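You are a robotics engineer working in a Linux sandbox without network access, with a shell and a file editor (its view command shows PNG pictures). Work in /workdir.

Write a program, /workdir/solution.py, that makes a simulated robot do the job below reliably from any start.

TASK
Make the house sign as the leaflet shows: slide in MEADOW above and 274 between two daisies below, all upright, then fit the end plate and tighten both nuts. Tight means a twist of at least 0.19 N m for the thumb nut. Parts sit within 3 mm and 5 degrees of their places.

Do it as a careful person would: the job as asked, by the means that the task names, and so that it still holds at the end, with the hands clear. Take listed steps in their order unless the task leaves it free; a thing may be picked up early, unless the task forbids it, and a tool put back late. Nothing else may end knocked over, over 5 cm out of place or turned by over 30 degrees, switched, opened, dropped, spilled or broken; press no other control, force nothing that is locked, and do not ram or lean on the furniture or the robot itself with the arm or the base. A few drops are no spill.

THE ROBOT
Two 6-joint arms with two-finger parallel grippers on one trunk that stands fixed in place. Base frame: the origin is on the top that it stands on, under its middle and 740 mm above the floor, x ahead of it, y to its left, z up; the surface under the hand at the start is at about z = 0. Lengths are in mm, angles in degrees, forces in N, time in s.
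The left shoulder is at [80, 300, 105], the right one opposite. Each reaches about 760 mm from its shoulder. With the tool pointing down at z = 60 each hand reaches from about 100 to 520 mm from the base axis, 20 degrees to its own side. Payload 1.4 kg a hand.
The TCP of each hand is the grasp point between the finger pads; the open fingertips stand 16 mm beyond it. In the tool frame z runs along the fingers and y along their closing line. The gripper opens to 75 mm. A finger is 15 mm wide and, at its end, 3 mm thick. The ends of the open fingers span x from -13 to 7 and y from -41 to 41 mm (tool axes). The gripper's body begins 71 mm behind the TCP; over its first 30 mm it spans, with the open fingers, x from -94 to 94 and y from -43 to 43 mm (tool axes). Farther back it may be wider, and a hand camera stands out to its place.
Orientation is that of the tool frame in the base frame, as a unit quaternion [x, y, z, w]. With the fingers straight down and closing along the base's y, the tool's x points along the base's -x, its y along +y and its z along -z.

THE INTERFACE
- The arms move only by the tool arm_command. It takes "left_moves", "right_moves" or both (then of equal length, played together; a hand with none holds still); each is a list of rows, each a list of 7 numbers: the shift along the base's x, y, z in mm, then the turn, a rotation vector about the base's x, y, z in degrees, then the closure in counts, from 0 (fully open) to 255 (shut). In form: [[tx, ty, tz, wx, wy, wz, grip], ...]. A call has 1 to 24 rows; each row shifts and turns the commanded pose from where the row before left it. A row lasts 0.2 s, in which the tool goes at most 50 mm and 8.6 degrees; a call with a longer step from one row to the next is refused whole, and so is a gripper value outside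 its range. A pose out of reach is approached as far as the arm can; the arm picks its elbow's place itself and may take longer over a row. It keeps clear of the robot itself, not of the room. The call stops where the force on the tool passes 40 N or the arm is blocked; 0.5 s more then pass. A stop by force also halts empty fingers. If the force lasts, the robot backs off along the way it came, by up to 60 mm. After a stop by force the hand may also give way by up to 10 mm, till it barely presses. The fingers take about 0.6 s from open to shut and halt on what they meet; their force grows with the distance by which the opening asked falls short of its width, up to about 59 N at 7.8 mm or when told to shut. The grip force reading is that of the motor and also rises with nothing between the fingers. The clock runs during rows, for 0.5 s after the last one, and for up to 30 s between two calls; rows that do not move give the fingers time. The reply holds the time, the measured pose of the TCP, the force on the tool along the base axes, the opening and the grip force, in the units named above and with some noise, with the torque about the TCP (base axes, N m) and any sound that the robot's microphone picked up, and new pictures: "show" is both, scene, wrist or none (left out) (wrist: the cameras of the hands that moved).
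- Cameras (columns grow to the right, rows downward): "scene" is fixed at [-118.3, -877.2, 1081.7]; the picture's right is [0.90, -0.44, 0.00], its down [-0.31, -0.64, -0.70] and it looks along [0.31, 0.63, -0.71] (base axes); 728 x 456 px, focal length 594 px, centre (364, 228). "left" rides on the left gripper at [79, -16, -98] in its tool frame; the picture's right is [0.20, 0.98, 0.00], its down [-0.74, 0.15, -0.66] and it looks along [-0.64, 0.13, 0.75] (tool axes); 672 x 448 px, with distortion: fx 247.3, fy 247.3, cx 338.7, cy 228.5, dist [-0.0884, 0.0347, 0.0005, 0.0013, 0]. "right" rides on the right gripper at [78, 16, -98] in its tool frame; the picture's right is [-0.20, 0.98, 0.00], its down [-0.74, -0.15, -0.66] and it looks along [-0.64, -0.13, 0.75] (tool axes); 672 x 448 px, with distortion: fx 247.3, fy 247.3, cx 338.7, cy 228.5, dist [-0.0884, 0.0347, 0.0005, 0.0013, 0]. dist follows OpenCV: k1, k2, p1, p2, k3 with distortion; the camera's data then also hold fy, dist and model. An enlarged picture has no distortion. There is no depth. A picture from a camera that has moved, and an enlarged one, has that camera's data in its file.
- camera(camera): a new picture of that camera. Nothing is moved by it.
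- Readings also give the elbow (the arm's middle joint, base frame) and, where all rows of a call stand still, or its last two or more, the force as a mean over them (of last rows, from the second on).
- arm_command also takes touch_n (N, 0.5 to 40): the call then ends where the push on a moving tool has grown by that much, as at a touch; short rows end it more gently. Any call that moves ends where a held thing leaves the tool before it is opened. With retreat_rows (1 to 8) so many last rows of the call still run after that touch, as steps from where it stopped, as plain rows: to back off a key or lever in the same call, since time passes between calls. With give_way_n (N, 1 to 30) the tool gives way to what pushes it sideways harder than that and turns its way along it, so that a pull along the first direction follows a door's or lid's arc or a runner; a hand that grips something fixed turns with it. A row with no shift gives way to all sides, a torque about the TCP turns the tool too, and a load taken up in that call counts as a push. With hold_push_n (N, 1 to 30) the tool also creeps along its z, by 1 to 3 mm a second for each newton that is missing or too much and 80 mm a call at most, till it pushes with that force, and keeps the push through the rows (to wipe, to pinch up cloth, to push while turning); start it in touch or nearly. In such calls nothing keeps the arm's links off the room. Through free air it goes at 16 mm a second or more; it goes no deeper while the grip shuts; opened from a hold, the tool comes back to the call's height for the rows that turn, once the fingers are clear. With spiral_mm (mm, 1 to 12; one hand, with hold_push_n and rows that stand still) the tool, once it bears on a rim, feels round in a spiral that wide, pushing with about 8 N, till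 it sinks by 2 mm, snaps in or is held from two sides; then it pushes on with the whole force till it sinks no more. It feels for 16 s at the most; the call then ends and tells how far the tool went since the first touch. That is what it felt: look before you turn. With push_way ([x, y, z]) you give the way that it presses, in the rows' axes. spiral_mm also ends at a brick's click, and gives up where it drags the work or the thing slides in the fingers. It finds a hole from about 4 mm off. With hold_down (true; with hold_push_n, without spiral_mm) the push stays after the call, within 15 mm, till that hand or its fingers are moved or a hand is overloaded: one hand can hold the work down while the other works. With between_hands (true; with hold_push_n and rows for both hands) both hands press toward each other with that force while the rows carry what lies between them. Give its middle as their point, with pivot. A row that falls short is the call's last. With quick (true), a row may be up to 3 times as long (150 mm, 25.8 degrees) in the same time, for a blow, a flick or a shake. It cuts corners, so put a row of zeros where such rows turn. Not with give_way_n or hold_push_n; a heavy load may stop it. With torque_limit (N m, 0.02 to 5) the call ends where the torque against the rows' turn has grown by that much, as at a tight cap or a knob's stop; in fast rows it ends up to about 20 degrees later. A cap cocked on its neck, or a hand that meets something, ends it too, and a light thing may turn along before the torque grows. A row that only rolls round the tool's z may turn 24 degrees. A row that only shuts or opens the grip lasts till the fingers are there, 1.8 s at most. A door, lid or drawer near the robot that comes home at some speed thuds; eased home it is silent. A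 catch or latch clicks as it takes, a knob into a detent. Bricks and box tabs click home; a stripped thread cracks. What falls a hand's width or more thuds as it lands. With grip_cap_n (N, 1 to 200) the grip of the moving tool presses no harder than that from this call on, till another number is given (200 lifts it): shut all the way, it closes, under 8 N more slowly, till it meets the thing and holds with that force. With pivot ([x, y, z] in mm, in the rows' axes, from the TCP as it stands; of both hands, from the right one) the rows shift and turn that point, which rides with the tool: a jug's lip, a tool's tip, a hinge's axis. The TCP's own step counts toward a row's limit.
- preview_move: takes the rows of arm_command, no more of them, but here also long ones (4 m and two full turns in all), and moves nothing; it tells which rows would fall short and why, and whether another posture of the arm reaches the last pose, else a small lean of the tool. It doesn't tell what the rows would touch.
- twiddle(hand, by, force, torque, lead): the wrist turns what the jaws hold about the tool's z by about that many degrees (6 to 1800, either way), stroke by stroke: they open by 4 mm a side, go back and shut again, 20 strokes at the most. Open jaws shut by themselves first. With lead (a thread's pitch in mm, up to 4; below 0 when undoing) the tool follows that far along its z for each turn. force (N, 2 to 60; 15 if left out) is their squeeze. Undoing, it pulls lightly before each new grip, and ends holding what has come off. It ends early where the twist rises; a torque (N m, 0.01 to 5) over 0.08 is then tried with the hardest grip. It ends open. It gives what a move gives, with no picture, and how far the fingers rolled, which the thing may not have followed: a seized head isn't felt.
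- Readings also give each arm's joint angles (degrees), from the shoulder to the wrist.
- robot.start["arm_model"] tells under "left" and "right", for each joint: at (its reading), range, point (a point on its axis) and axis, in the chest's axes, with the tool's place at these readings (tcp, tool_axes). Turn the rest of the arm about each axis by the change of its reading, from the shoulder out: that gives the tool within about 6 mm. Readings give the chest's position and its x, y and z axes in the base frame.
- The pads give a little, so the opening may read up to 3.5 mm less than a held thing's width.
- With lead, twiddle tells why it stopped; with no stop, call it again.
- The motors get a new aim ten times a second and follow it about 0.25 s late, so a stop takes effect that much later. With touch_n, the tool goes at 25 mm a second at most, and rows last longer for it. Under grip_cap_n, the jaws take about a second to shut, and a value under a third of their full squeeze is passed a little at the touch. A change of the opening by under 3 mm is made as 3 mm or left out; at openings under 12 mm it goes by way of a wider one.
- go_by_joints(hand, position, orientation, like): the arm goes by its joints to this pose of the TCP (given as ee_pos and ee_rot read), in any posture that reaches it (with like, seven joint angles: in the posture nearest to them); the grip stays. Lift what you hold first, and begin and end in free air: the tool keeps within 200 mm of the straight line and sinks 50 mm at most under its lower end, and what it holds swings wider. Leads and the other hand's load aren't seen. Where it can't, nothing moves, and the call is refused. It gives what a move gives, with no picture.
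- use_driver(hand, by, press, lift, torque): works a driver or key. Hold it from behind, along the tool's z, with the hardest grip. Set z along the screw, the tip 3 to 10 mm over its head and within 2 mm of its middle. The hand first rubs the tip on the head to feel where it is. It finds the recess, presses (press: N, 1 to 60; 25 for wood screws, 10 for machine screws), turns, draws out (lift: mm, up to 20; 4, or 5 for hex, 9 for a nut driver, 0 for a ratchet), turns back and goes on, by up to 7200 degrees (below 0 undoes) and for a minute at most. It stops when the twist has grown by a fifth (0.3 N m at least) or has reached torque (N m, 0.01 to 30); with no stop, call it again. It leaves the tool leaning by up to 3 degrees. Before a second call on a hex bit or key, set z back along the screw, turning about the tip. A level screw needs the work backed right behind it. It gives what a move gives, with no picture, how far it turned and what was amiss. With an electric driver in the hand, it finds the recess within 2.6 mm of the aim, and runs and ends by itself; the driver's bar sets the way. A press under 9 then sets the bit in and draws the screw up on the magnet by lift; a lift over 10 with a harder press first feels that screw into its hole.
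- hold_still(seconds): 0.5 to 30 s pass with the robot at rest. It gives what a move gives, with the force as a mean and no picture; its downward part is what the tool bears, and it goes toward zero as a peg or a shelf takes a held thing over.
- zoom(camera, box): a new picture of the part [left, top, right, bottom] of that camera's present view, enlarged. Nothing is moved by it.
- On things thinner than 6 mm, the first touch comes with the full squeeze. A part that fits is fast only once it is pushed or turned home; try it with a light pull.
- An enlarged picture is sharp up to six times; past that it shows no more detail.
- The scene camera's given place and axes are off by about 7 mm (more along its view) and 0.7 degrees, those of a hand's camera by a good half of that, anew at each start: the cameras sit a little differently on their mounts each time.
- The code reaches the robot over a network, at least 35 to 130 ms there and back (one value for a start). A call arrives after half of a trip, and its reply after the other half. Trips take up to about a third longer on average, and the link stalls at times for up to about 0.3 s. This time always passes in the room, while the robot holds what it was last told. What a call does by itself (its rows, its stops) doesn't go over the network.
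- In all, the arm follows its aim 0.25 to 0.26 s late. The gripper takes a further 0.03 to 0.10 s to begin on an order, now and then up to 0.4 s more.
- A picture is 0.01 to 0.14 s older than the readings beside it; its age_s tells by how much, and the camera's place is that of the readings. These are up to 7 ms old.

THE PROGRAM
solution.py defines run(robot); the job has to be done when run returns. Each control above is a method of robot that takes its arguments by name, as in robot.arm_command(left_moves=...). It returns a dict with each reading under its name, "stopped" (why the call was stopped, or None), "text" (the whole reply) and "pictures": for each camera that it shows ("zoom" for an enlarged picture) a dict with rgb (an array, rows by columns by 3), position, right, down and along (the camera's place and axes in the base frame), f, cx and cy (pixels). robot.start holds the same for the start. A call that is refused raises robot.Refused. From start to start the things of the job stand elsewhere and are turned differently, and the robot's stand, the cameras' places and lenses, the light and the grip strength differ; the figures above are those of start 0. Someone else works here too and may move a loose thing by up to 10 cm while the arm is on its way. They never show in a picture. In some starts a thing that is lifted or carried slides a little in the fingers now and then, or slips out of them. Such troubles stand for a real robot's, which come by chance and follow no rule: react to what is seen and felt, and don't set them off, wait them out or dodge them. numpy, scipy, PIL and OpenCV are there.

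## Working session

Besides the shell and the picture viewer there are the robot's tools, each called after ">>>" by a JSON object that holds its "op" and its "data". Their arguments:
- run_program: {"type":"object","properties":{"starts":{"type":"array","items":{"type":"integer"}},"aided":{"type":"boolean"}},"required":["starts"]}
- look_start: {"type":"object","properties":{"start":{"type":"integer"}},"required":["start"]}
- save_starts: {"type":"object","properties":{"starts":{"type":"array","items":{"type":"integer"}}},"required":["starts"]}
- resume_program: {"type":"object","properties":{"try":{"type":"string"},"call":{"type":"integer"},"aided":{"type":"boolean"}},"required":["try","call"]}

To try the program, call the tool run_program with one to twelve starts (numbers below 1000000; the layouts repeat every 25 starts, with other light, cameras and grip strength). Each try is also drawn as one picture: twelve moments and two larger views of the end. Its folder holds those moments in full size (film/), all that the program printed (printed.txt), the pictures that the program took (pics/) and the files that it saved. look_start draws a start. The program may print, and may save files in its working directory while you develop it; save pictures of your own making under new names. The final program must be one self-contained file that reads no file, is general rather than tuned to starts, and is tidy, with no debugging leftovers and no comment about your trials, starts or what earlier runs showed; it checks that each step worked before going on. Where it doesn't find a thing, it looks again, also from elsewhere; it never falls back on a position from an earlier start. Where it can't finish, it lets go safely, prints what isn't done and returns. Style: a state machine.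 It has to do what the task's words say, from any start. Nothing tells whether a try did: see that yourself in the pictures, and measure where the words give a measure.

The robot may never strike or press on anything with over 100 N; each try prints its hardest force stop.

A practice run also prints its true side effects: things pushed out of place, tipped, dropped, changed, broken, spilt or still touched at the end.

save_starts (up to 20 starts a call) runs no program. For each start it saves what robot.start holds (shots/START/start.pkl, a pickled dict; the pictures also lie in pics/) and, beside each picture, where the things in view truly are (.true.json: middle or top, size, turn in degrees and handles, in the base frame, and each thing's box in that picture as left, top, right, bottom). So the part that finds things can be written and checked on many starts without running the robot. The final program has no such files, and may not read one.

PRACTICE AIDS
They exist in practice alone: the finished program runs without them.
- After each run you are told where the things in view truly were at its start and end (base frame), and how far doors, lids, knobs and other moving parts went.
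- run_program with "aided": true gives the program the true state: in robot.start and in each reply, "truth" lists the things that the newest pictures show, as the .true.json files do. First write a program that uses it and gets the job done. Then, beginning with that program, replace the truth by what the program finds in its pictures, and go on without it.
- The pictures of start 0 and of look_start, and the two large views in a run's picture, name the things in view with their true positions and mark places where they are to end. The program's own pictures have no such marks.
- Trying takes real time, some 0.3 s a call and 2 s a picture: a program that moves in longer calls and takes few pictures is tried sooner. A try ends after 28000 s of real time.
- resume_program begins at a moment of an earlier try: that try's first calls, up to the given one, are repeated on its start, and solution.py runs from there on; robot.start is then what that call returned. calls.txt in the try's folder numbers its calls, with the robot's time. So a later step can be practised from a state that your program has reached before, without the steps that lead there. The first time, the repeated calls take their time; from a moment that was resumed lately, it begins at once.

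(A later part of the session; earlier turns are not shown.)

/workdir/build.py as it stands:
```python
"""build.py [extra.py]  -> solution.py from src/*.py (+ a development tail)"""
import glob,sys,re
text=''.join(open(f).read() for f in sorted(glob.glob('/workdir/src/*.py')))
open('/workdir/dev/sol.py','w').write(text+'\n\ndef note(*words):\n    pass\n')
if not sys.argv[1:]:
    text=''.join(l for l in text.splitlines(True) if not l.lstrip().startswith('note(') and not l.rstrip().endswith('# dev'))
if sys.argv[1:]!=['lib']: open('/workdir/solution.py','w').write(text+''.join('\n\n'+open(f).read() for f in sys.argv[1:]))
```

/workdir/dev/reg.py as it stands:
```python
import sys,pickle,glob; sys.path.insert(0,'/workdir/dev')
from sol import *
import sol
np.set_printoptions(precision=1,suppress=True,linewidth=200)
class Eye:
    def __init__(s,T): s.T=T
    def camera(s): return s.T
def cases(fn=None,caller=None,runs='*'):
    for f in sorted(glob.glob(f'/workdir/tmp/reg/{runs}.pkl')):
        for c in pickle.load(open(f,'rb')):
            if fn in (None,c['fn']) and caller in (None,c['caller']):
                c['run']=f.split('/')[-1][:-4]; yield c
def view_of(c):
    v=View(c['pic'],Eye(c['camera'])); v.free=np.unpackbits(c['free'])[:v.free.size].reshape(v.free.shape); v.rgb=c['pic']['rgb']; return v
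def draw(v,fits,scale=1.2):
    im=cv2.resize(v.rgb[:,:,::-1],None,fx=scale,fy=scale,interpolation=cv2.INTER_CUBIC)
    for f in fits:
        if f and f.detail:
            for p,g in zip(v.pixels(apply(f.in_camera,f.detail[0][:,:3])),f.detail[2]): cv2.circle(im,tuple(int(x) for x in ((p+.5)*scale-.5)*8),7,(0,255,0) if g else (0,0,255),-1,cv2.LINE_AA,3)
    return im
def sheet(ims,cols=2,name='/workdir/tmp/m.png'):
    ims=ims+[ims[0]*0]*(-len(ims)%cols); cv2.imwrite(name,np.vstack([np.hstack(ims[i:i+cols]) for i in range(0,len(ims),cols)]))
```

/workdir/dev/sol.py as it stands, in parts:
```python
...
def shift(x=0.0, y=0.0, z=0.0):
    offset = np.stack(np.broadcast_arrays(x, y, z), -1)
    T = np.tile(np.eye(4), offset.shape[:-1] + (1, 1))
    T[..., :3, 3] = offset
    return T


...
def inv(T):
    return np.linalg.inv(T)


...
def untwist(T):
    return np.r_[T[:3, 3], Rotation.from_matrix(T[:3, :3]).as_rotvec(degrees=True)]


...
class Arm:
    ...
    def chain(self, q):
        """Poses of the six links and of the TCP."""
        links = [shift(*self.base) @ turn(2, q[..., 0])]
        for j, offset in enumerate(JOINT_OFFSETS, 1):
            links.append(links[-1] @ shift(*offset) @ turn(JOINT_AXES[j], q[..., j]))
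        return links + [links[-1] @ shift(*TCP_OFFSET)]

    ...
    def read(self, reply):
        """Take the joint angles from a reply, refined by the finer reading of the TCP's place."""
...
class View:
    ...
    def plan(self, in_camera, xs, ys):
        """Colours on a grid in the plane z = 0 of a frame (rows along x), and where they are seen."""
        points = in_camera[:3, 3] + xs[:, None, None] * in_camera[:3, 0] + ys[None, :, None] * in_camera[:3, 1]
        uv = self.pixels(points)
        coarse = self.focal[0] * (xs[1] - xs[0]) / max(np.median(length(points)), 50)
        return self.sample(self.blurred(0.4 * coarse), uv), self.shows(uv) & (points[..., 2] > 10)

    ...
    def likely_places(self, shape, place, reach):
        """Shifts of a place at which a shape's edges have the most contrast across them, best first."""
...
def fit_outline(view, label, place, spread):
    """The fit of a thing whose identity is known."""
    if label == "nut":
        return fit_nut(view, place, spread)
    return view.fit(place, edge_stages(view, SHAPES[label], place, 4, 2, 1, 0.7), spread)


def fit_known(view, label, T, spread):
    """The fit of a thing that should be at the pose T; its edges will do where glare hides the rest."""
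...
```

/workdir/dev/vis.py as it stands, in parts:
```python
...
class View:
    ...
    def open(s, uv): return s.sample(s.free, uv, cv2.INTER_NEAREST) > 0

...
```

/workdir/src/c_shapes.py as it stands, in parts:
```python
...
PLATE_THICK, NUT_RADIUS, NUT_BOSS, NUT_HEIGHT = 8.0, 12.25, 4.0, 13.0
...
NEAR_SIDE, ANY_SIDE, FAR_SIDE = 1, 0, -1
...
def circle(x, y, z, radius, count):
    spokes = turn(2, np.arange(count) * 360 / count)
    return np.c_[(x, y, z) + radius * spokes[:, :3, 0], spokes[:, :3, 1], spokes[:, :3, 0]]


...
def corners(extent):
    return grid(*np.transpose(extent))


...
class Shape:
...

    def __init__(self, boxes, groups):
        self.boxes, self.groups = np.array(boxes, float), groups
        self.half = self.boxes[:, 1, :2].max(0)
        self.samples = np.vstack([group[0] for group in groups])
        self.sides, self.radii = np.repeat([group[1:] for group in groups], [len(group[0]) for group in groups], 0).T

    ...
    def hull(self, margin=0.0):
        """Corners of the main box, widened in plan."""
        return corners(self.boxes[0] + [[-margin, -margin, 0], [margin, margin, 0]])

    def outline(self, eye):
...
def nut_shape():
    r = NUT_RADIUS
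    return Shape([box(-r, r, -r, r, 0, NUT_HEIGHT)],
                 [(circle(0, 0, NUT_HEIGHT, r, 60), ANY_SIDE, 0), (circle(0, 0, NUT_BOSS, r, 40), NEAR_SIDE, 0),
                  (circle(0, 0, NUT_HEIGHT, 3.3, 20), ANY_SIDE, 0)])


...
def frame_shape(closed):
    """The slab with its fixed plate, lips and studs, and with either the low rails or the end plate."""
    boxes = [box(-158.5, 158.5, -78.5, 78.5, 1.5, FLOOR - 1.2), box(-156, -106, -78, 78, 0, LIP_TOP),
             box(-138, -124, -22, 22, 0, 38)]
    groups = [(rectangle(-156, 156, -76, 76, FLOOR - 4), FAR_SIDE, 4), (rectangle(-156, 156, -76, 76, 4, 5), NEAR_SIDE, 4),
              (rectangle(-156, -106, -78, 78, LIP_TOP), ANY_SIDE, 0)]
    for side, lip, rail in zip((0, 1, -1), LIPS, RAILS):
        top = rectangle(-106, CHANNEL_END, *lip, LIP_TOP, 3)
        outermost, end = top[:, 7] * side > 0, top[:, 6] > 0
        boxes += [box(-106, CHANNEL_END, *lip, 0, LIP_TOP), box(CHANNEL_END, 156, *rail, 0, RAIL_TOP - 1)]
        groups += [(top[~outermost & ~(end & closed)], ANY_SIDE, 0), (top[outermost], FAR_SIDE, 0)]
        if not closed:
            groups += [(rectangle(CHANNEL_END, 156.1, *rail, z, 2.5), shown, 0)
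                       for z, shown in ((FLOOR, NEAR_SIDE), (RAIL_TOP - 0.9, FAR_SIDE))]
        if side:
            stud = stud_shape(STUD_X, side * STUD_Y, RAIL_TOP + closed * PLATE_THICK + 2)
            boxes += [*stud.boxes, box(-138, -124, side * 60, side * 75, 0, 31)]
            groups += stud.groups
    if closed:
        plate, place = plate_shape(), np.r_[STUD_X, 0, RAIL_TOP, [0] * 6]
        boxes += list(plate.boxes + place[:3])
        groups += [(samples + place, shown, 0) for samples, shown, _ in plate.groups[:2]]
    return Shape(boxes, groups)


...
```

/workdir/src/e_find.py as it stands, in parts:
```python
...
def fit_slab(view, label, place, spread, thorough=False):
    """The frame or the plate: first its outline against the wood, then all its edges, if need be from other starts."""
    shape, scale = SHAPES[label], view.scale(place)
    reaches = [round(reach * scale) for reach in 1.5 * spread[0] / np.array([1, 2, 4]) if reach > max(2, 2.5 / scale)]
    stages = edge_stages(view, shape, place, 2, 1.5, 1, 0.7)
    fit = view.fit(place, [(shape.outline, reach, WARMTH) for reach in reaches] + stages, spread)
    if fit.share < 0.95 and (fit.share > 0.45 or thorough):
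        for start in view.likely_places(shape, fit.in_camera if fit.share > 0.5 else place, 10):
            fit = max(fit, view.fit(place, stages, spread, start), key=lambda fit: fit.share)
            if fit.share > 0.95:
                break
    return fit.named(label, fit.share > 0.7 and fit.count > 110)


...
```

View /workdir/tmp/m.png

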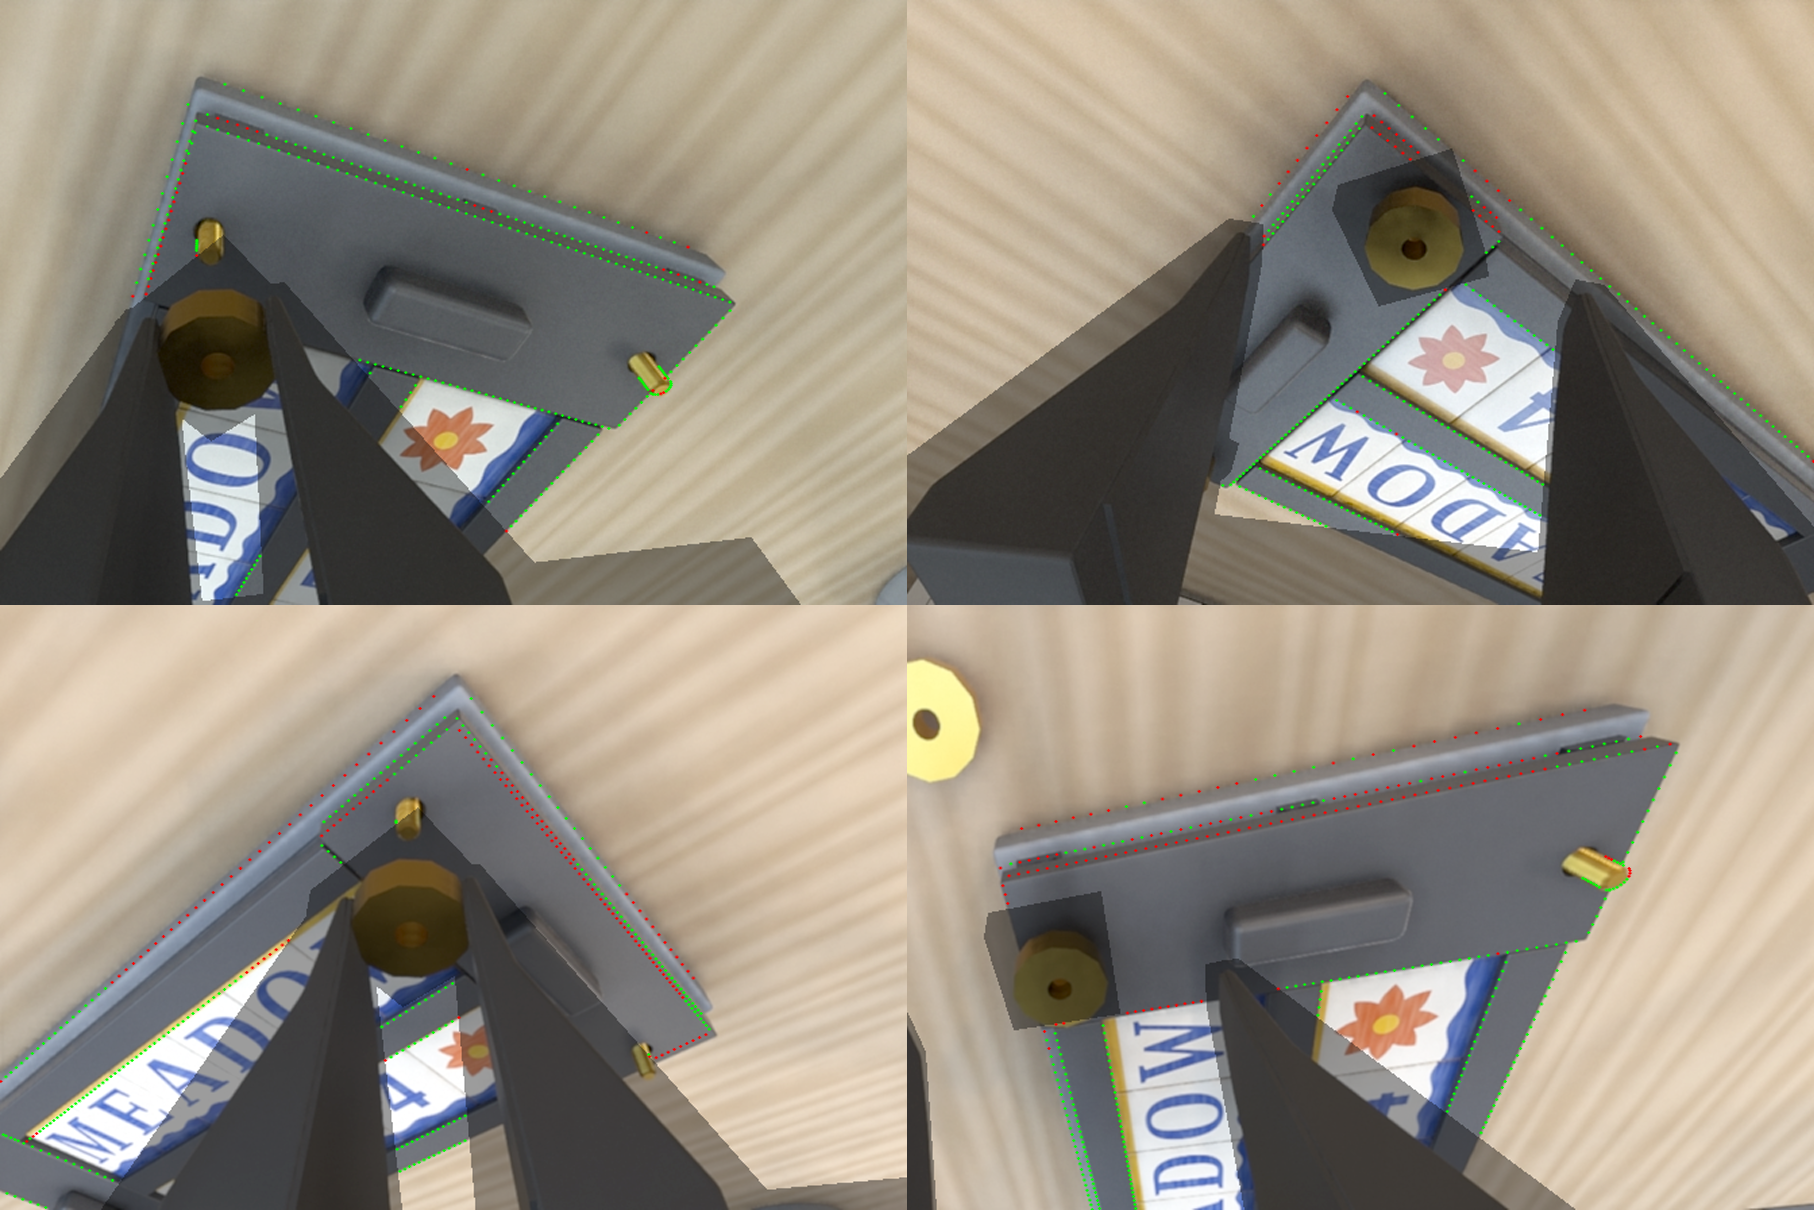

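```bash
cd /workdir && python - <<'E'
def sub(f,a,b):
    s=open(f).read(); assert s.count(a)==1,(f,a,s.count(a)); open(f,'w').write(s.replace(a,b))
sub('src/c_shapes.py','''        groups += [(samples + place, shown, 0) for samples, shown, _ in plate.groups[:2]]
''','''        groups += [(plate.groups[0][0] + place, FAR_SIDE, 0)]
''')
sub('src/c_shapes.py','''    def __init__(self, boxes, groups):
        self.boxes, self.groups = np.array(boxes, float), groups
''','''    def __init__(self, boxes, groups, vertices=None):
        self.boxes, self.groups = np.array(boxes, float), groups
        self.vertices = corners(self.boxes[0]) if vertices is None else vertices
''')
sub('src/c_shapes.py','''        """Corners of the main box, widened in plan."""
        return corners(self.boxes[0] + [[-margin, -margin, 0], [margin, margin, 0]])
''','''        """Corners of the main body, widened in plan."""
        return self.vertices * (*(1 + margin / self.half), 1)
''')
sub('src/c_shapes.py','''                  (circle(0, 0, NUT_HEIGHT, 3.3, 20), ANY_SIDE, 0)])
''','''                  (circle(0, 0, NUT_HEIGHT, 3.3, 20), ANY_SIDE, 0)],
                 np.vstack([circle(0, 0, z, radius, 12)[:, :3] for z, radius in ((0, 8), (NUT_BOSS, r), (NUT_HEIGHT, r))]))
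''')
sub('src/e_find.py','''        for start in view.likely_places(shape, fit.in_camera if fit.share > 0.5 else place, 10):
            fit = max(fit, view.fit(place, stages, spread, start), key=lambda fit: fit.share)
''','''        for start in itertools.chain([place], view.likely_places(shape, fit.in_camera if fit.share > 0.5 else place, 10)):
            fit = max(fit, view.fit(place, stages, spread, start), key=lambda fit: fit.share)
''')
E
python build.py lib; cat > dev/g39.py <<'E'
from reg import *
rng=np.random.default_rng(0)
for c in cases('fit_slab','measure_frame'):
    label,place,spread=c['args']
    if label=='frame': continue
    v=view_of(c); o=[]
    for k in range(5):
        P=place@shift(*rng.normal(0,1,3)*(2,2,1)*(k>0)); f=fit_slab(v,label,P,spread,True)
        o.append(f'{f.share:.2f}/{f.count}{(inv(place@shift(131))@f.in_camera@shift(131))[:3,3]}' if f else 'None')
    print(c['run'],c['call'],f"was {c['res'][1]:.2f}{(inv(place@shift(131))@c['res'][0]@shift(131))[:3,3]}",*o)
E
cd dev && python g39.py
```

```text
022_start18 565 was 0.89[-0.2 -0.1 -0.5] 0.93/164[-0.4 -0.1 -0.3] 0.93/165[-0.4 -0.1 -0.3] 0.94/166[-0.4 -0.1 -0.3] 0.93/164[-0.3 -0.2 -0.4] 0.91/162[-0.7 -1.  -1.4]
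022_start18 579 was 0.88[ 0.1 -0.1 -0.4] 0.93/214[ 0.1  0.  -0.1] 0.91/208[ 0.1 -0.  -0.2] 0.92/211[ 0.1  0.  -0.2] 0.90/203[-0.4 -0.9 -1.5] 0.91/208[ 0.1 -0.  -0.2]
022_start18 679 was 0.88[-0.6 -0.1  0.1] 0.92/204[-0.9 -0.3 -0.1] 0.96/214[-0.8 -0.1  0.1] 0.95/209[-0.8 -0.2  0. ] 0.94/207[-0.8 -0.2 -0. ] 0.95/212[-0.8 -0.1  0.2]
022_start18 693 was 0.92[ 0.5 -0.   0. ] 0.95/208[ 0.5 -0.3  0.2] 0.95/207[ 0.5 -0.3  0.2] 0.95/208[ 0.5 -0.3  0.2] 0.95/208[ 0.5 -0.3  0.2] 0.94/206[ 0.5 -0.3  0.2]
022_start18 703 was 0.86[-0.5  0.8 -0.1] 0.91/215[-1.9  0.8 -0. ] 0.91/215[-1.9  0.8 -0. ] 0.92/217[-0.5  0.8 -0.1] 0.91/215[-1.9  0.8 -0. ] 0.92/216[-0.4  0.8 -0. ]
022_start18 804 was 0.93[ 0.1 -0.5 -0.2] 0.96/182[ 0.  -0.5 -0.2] 0.96/182[ 0.  -0.5 -0.2] 0.96/182[ 0.  -0.4 -0.2] 0.96/182[ 0.  -0.5 -0.2] 0.96/183[ 0.1 -0.5 -0.2]
022_start2 512 was 0.72[ 6.   0.7 -0.1] 0.93/218[-0.1  0.8 -0.5] 0.94/219[-0.1  0.8 -0.5] 0.91/211[-0.6 -3.3 -3.9] 0.93/218[-0.1  0.8 -0.4] 0.93/218[-0.1  0.8 -0.5]
022_start2 526 was 0.87[-1.8 -0.9 -0.5] 0.95/292[-0.5 -0.8 -0.5] 0.93/299[-2.  -1.  -0.7] 0.96/293[-0.5 -0.8 -0.5] 0.96/293[-0.4 -0.8 -0.5] 0.96/293[-0.4 -0.8 -0.5]
022_start2 529 was 0.85[ 0.2 -0.5  0.3] 0.87/235[-0.7 -0.6 -0. ] 0.87/235[-0.7 -0.6 -0. ] 0.86/233[-0.7 -0.6 -0. ] 0.87/234[-0.6 -0.6 -0. ] 0.87/236[-0.6 -0.6  0. ]
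022_start2 555 was 0.81[-0.5 -0.4 -0.5] 0.83/278[-1.3 -0.6 -0.6] 0.84/280[-1.3 -0.6 -0.7] 0.84/279[-1.3 -0.6 -0.6] 0.83/278[-1.2 -0.6 -0.6] 0.87/291[-0.7 -0.9 -0. ]
022_start2 564 was 0.81[ 0.6  0.6 -0.6] 0.84/237[ 0.   0.5 -0.7] 0.83/233[-0.   0.5 -0.7] 0.83/234[ 0.   0.5 -0.7] 0.85/240[ 0.   0.5 -0.7] 0.84/236[-0.   0.5 -0.7]
022_start2 632 was 0.90[-1.1 -0.8 -0.3] 0.88/248[-0.9 -0.9 -0.3] 0.88/248[-0.9 -0.9 -0.3] 0.88/248[-0.9 -0.9 -0.3] 0.88/246[-0.9 -0.9 -0.3] 0.88/248[-0.9 -0.9 -0.3]
022_start2 696 was 0.89[-1.5 -0.4 -0.5] 0.91/253[-1.1 -0.5 -0.2] 0.90/252[-1.1 -0.5 -0.2] 0.91/253[-1.1 -0.5 -0.2] 0.91/254[-1.1 -0.5 -0.2] 0.91/253[-1.1 -0.5 -0.2]
022_start2 759 was 0.82[-1.5 -0.6 -0.7] 0.77/214[-1.2 -0.6 -0.6] 0.76/212[-1.2 -0.6 -0.6] 0.77/214[-1.2 -0.6 -0.6] 0.77/214[-1.2 -0.6 -0.6] 0.77/214[-1.2 -0.6 -0.6]
022_start2 825 was 0.82[-1.3 -0.8 -0.5] 0.78/216[-1.2 -0.9 -0.5] 0.78/216[-1.2 -0.9 -0.5] 0.77/216[-1.1 -0.9 -0.5] 0.77/214[-1.1 -0.8 -0.5] 0.78/216[-1.1 -0.9 -0.5]
022_start2 837 was 0.88[-1.5 -0.3  0.4] 0.94/249[-1.2 -0.5  0.7] 0.94/250[-1.2 -0.5  0.7] 0.94/249[-1.2 -0.5  0.7] 0.94/250[-1.2 -0.4  0.7] 0.94/250[-1.2 -0.5  0.7]
022_start2 847 was 0.91[-0.  -0.3  0.2] 0.97/251[ 0.  -0.4  0.3] 0.97/251[ 0.  -0.4  0.3] 0.97/251[ 0.  -0.4  0.3] 0.97/251[ 0.  -0.4  0.3] 0.97/251[ 0.  -0.4  0.3]
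022_start2 947 was 0.94[0.9 1.2 0.4] 0.97/250[1.  1.1 0.6] 0.97/251[1.  1.1 0.6] 0.97/250[1.  1.1 0.6] 0.97/251[1.  1.1 0.6] 0.97/251[1.  1.1 0.6]
```

```bash
cd /workdir/dev && cat > g40.py <<'E'
from reg import *
ims=[]
for c in cases('fit_known','inspect'):
    label,T,spread=c['args']
    if label!='plate': continue
    v=view_of(c); f=fit_known(v,label,T,spread); g=fit_outline(v,label,inv(v.camera)@T,spread)
    print(c['run'],c['call'],c['res'] and round(c['res'][1],2),[x and (round(x.share,2),untwist(inv(T)@x.pose)) for x in (f,g)])
    if c['call']<730: ims.append(draw(v,[f]))
for c in cases('fit_slab','measure_frame','022_start2'):
    if c['call']==759: v=view_of(c); ims.append(draw(v,[fit_slab(v,*c['args'],True)]))
for c in cases('fit_known','approach','022_start18'):
    if not c['res']: v=view_of(c); ims.append(draw(v,[]))
sheet(ims)
E
python g40.py
```

```text
022_start0 721 0.81 [(np.float64(0.91), array([ 0.1, -0. , -0.5, -0.3, -0. , -0.2])), (np.float64(0.91), array([ 0.1,  0. , -0.4, -0.2, -0. , -0.2]))]
022_start0 743 0.9 [(np.float64(0.97), array([-1.2,  0.5,  0. ,  0.4,  0.1,  0.1])), (np.float64(0.97), array([-1.2,  0.5,  0.1,  0.4,  0.1,  0.1]))]
022_start0 765 0.85 [(np.float64(0.88), array([ 0. ,  0.6,  4. ,  0.4, -9.2, -0.3])), (np.float64(0.9), array([ 0. ,  0.6,  4. ,  0.4, -9.2, -0.3]))]
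022_start0 794 0.91 [(np.float64(0.91), array([-2.5, -3. ,  9.7, -2. , -9.3, -0.3])), (np.float64(0.86), array([-0.1, -0.1,  5.7, -0.7, -9. ,  0.2]))]
022_start0 814 0.8 [(np.float64(0.87), array([-0.6, -1.4,  4.5, -2.8, -0.5, -0.3])), (np.float64(0.83), array([-1.1, -1.7,  4.3, -2.4,  0.3,  0.2]))]
022_start0 834 0.85 [(np.float64(0.95), array([-0.8, -0.7, -0.1,  0.2, -0.1, -0. ])), (np.float64(0.91), array([-0.9, -1.1,  0.1,  0.3,  0.2,  0.1]))]
022_start0 856 0.91 [(np.float64(0.97), array([-0.6,  0.3,  0. ,  0.4,  0.1,  0. ])), (np.float64(0.98), array([-0.6,  0.3,  0. ,  0.4,  0.1,  0. ]))]
022_start0 879 0.84 [(np.float64(0.87), array([-0.9, -0.2,  2.4, -1.3,  0.4, -0.2])), (np.float64(0.84), array([-0.8, -0.3,  3. , -1.6,  0.2, -0.3]))]
022_start0 902 0.91 [(np.float64(0.91), array([-3.2, -3.1,  6.3, -1.5, -0.7, -0.3])), (np.float64(0.89), array([-1.6,  0.6,  0.9, -0.2,  0.4,  0.2]))]
022_start0 918 0.92 [(np.float64(0.92), array([-2.4, -3.1,  9.5, -1.9, -9.1, -0.3])), (np.float64(0.86), array([-0. , -0.5,  5.7, -0.7, -9.1,  0.1]))]
022_start0 939 0.9 [(np.float64(0.98), array([-0.7, -0.7, -0.2,  0.2, -0.1, -0. ])), (np.float64(0.86), array([-0.7, -1.7,  3.2, -1.8,  0.1,  0.1]))]
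022_start18 529 0.79 [(np.float64(0.96), array([-0.4,  0.5, -0.3, -0.3,  0. , -0.1])), (np.float64(0.96), array([-0.4,  0.5, -0.3, -0.3,  0. , -0.1]))]
022_start18 555 0.98 [(np.float64(0.98), array([-0.1, -0.5, -0.4, -0.9, -0.4,  0.3])), (np.float64(0.98), array([-0.2, -0.9, -0.6, -0.7, -0.3,  0.3]))]
022_start2 489 0.88 [(np.float64(0.97), array([-0.4,  0.3, -0.6, -0.3,  0.1,  0. ])), (np.float64(0.98), array([-0.4,  0.3, -0.6, -0.3,  0.1,  0. ]))]
```

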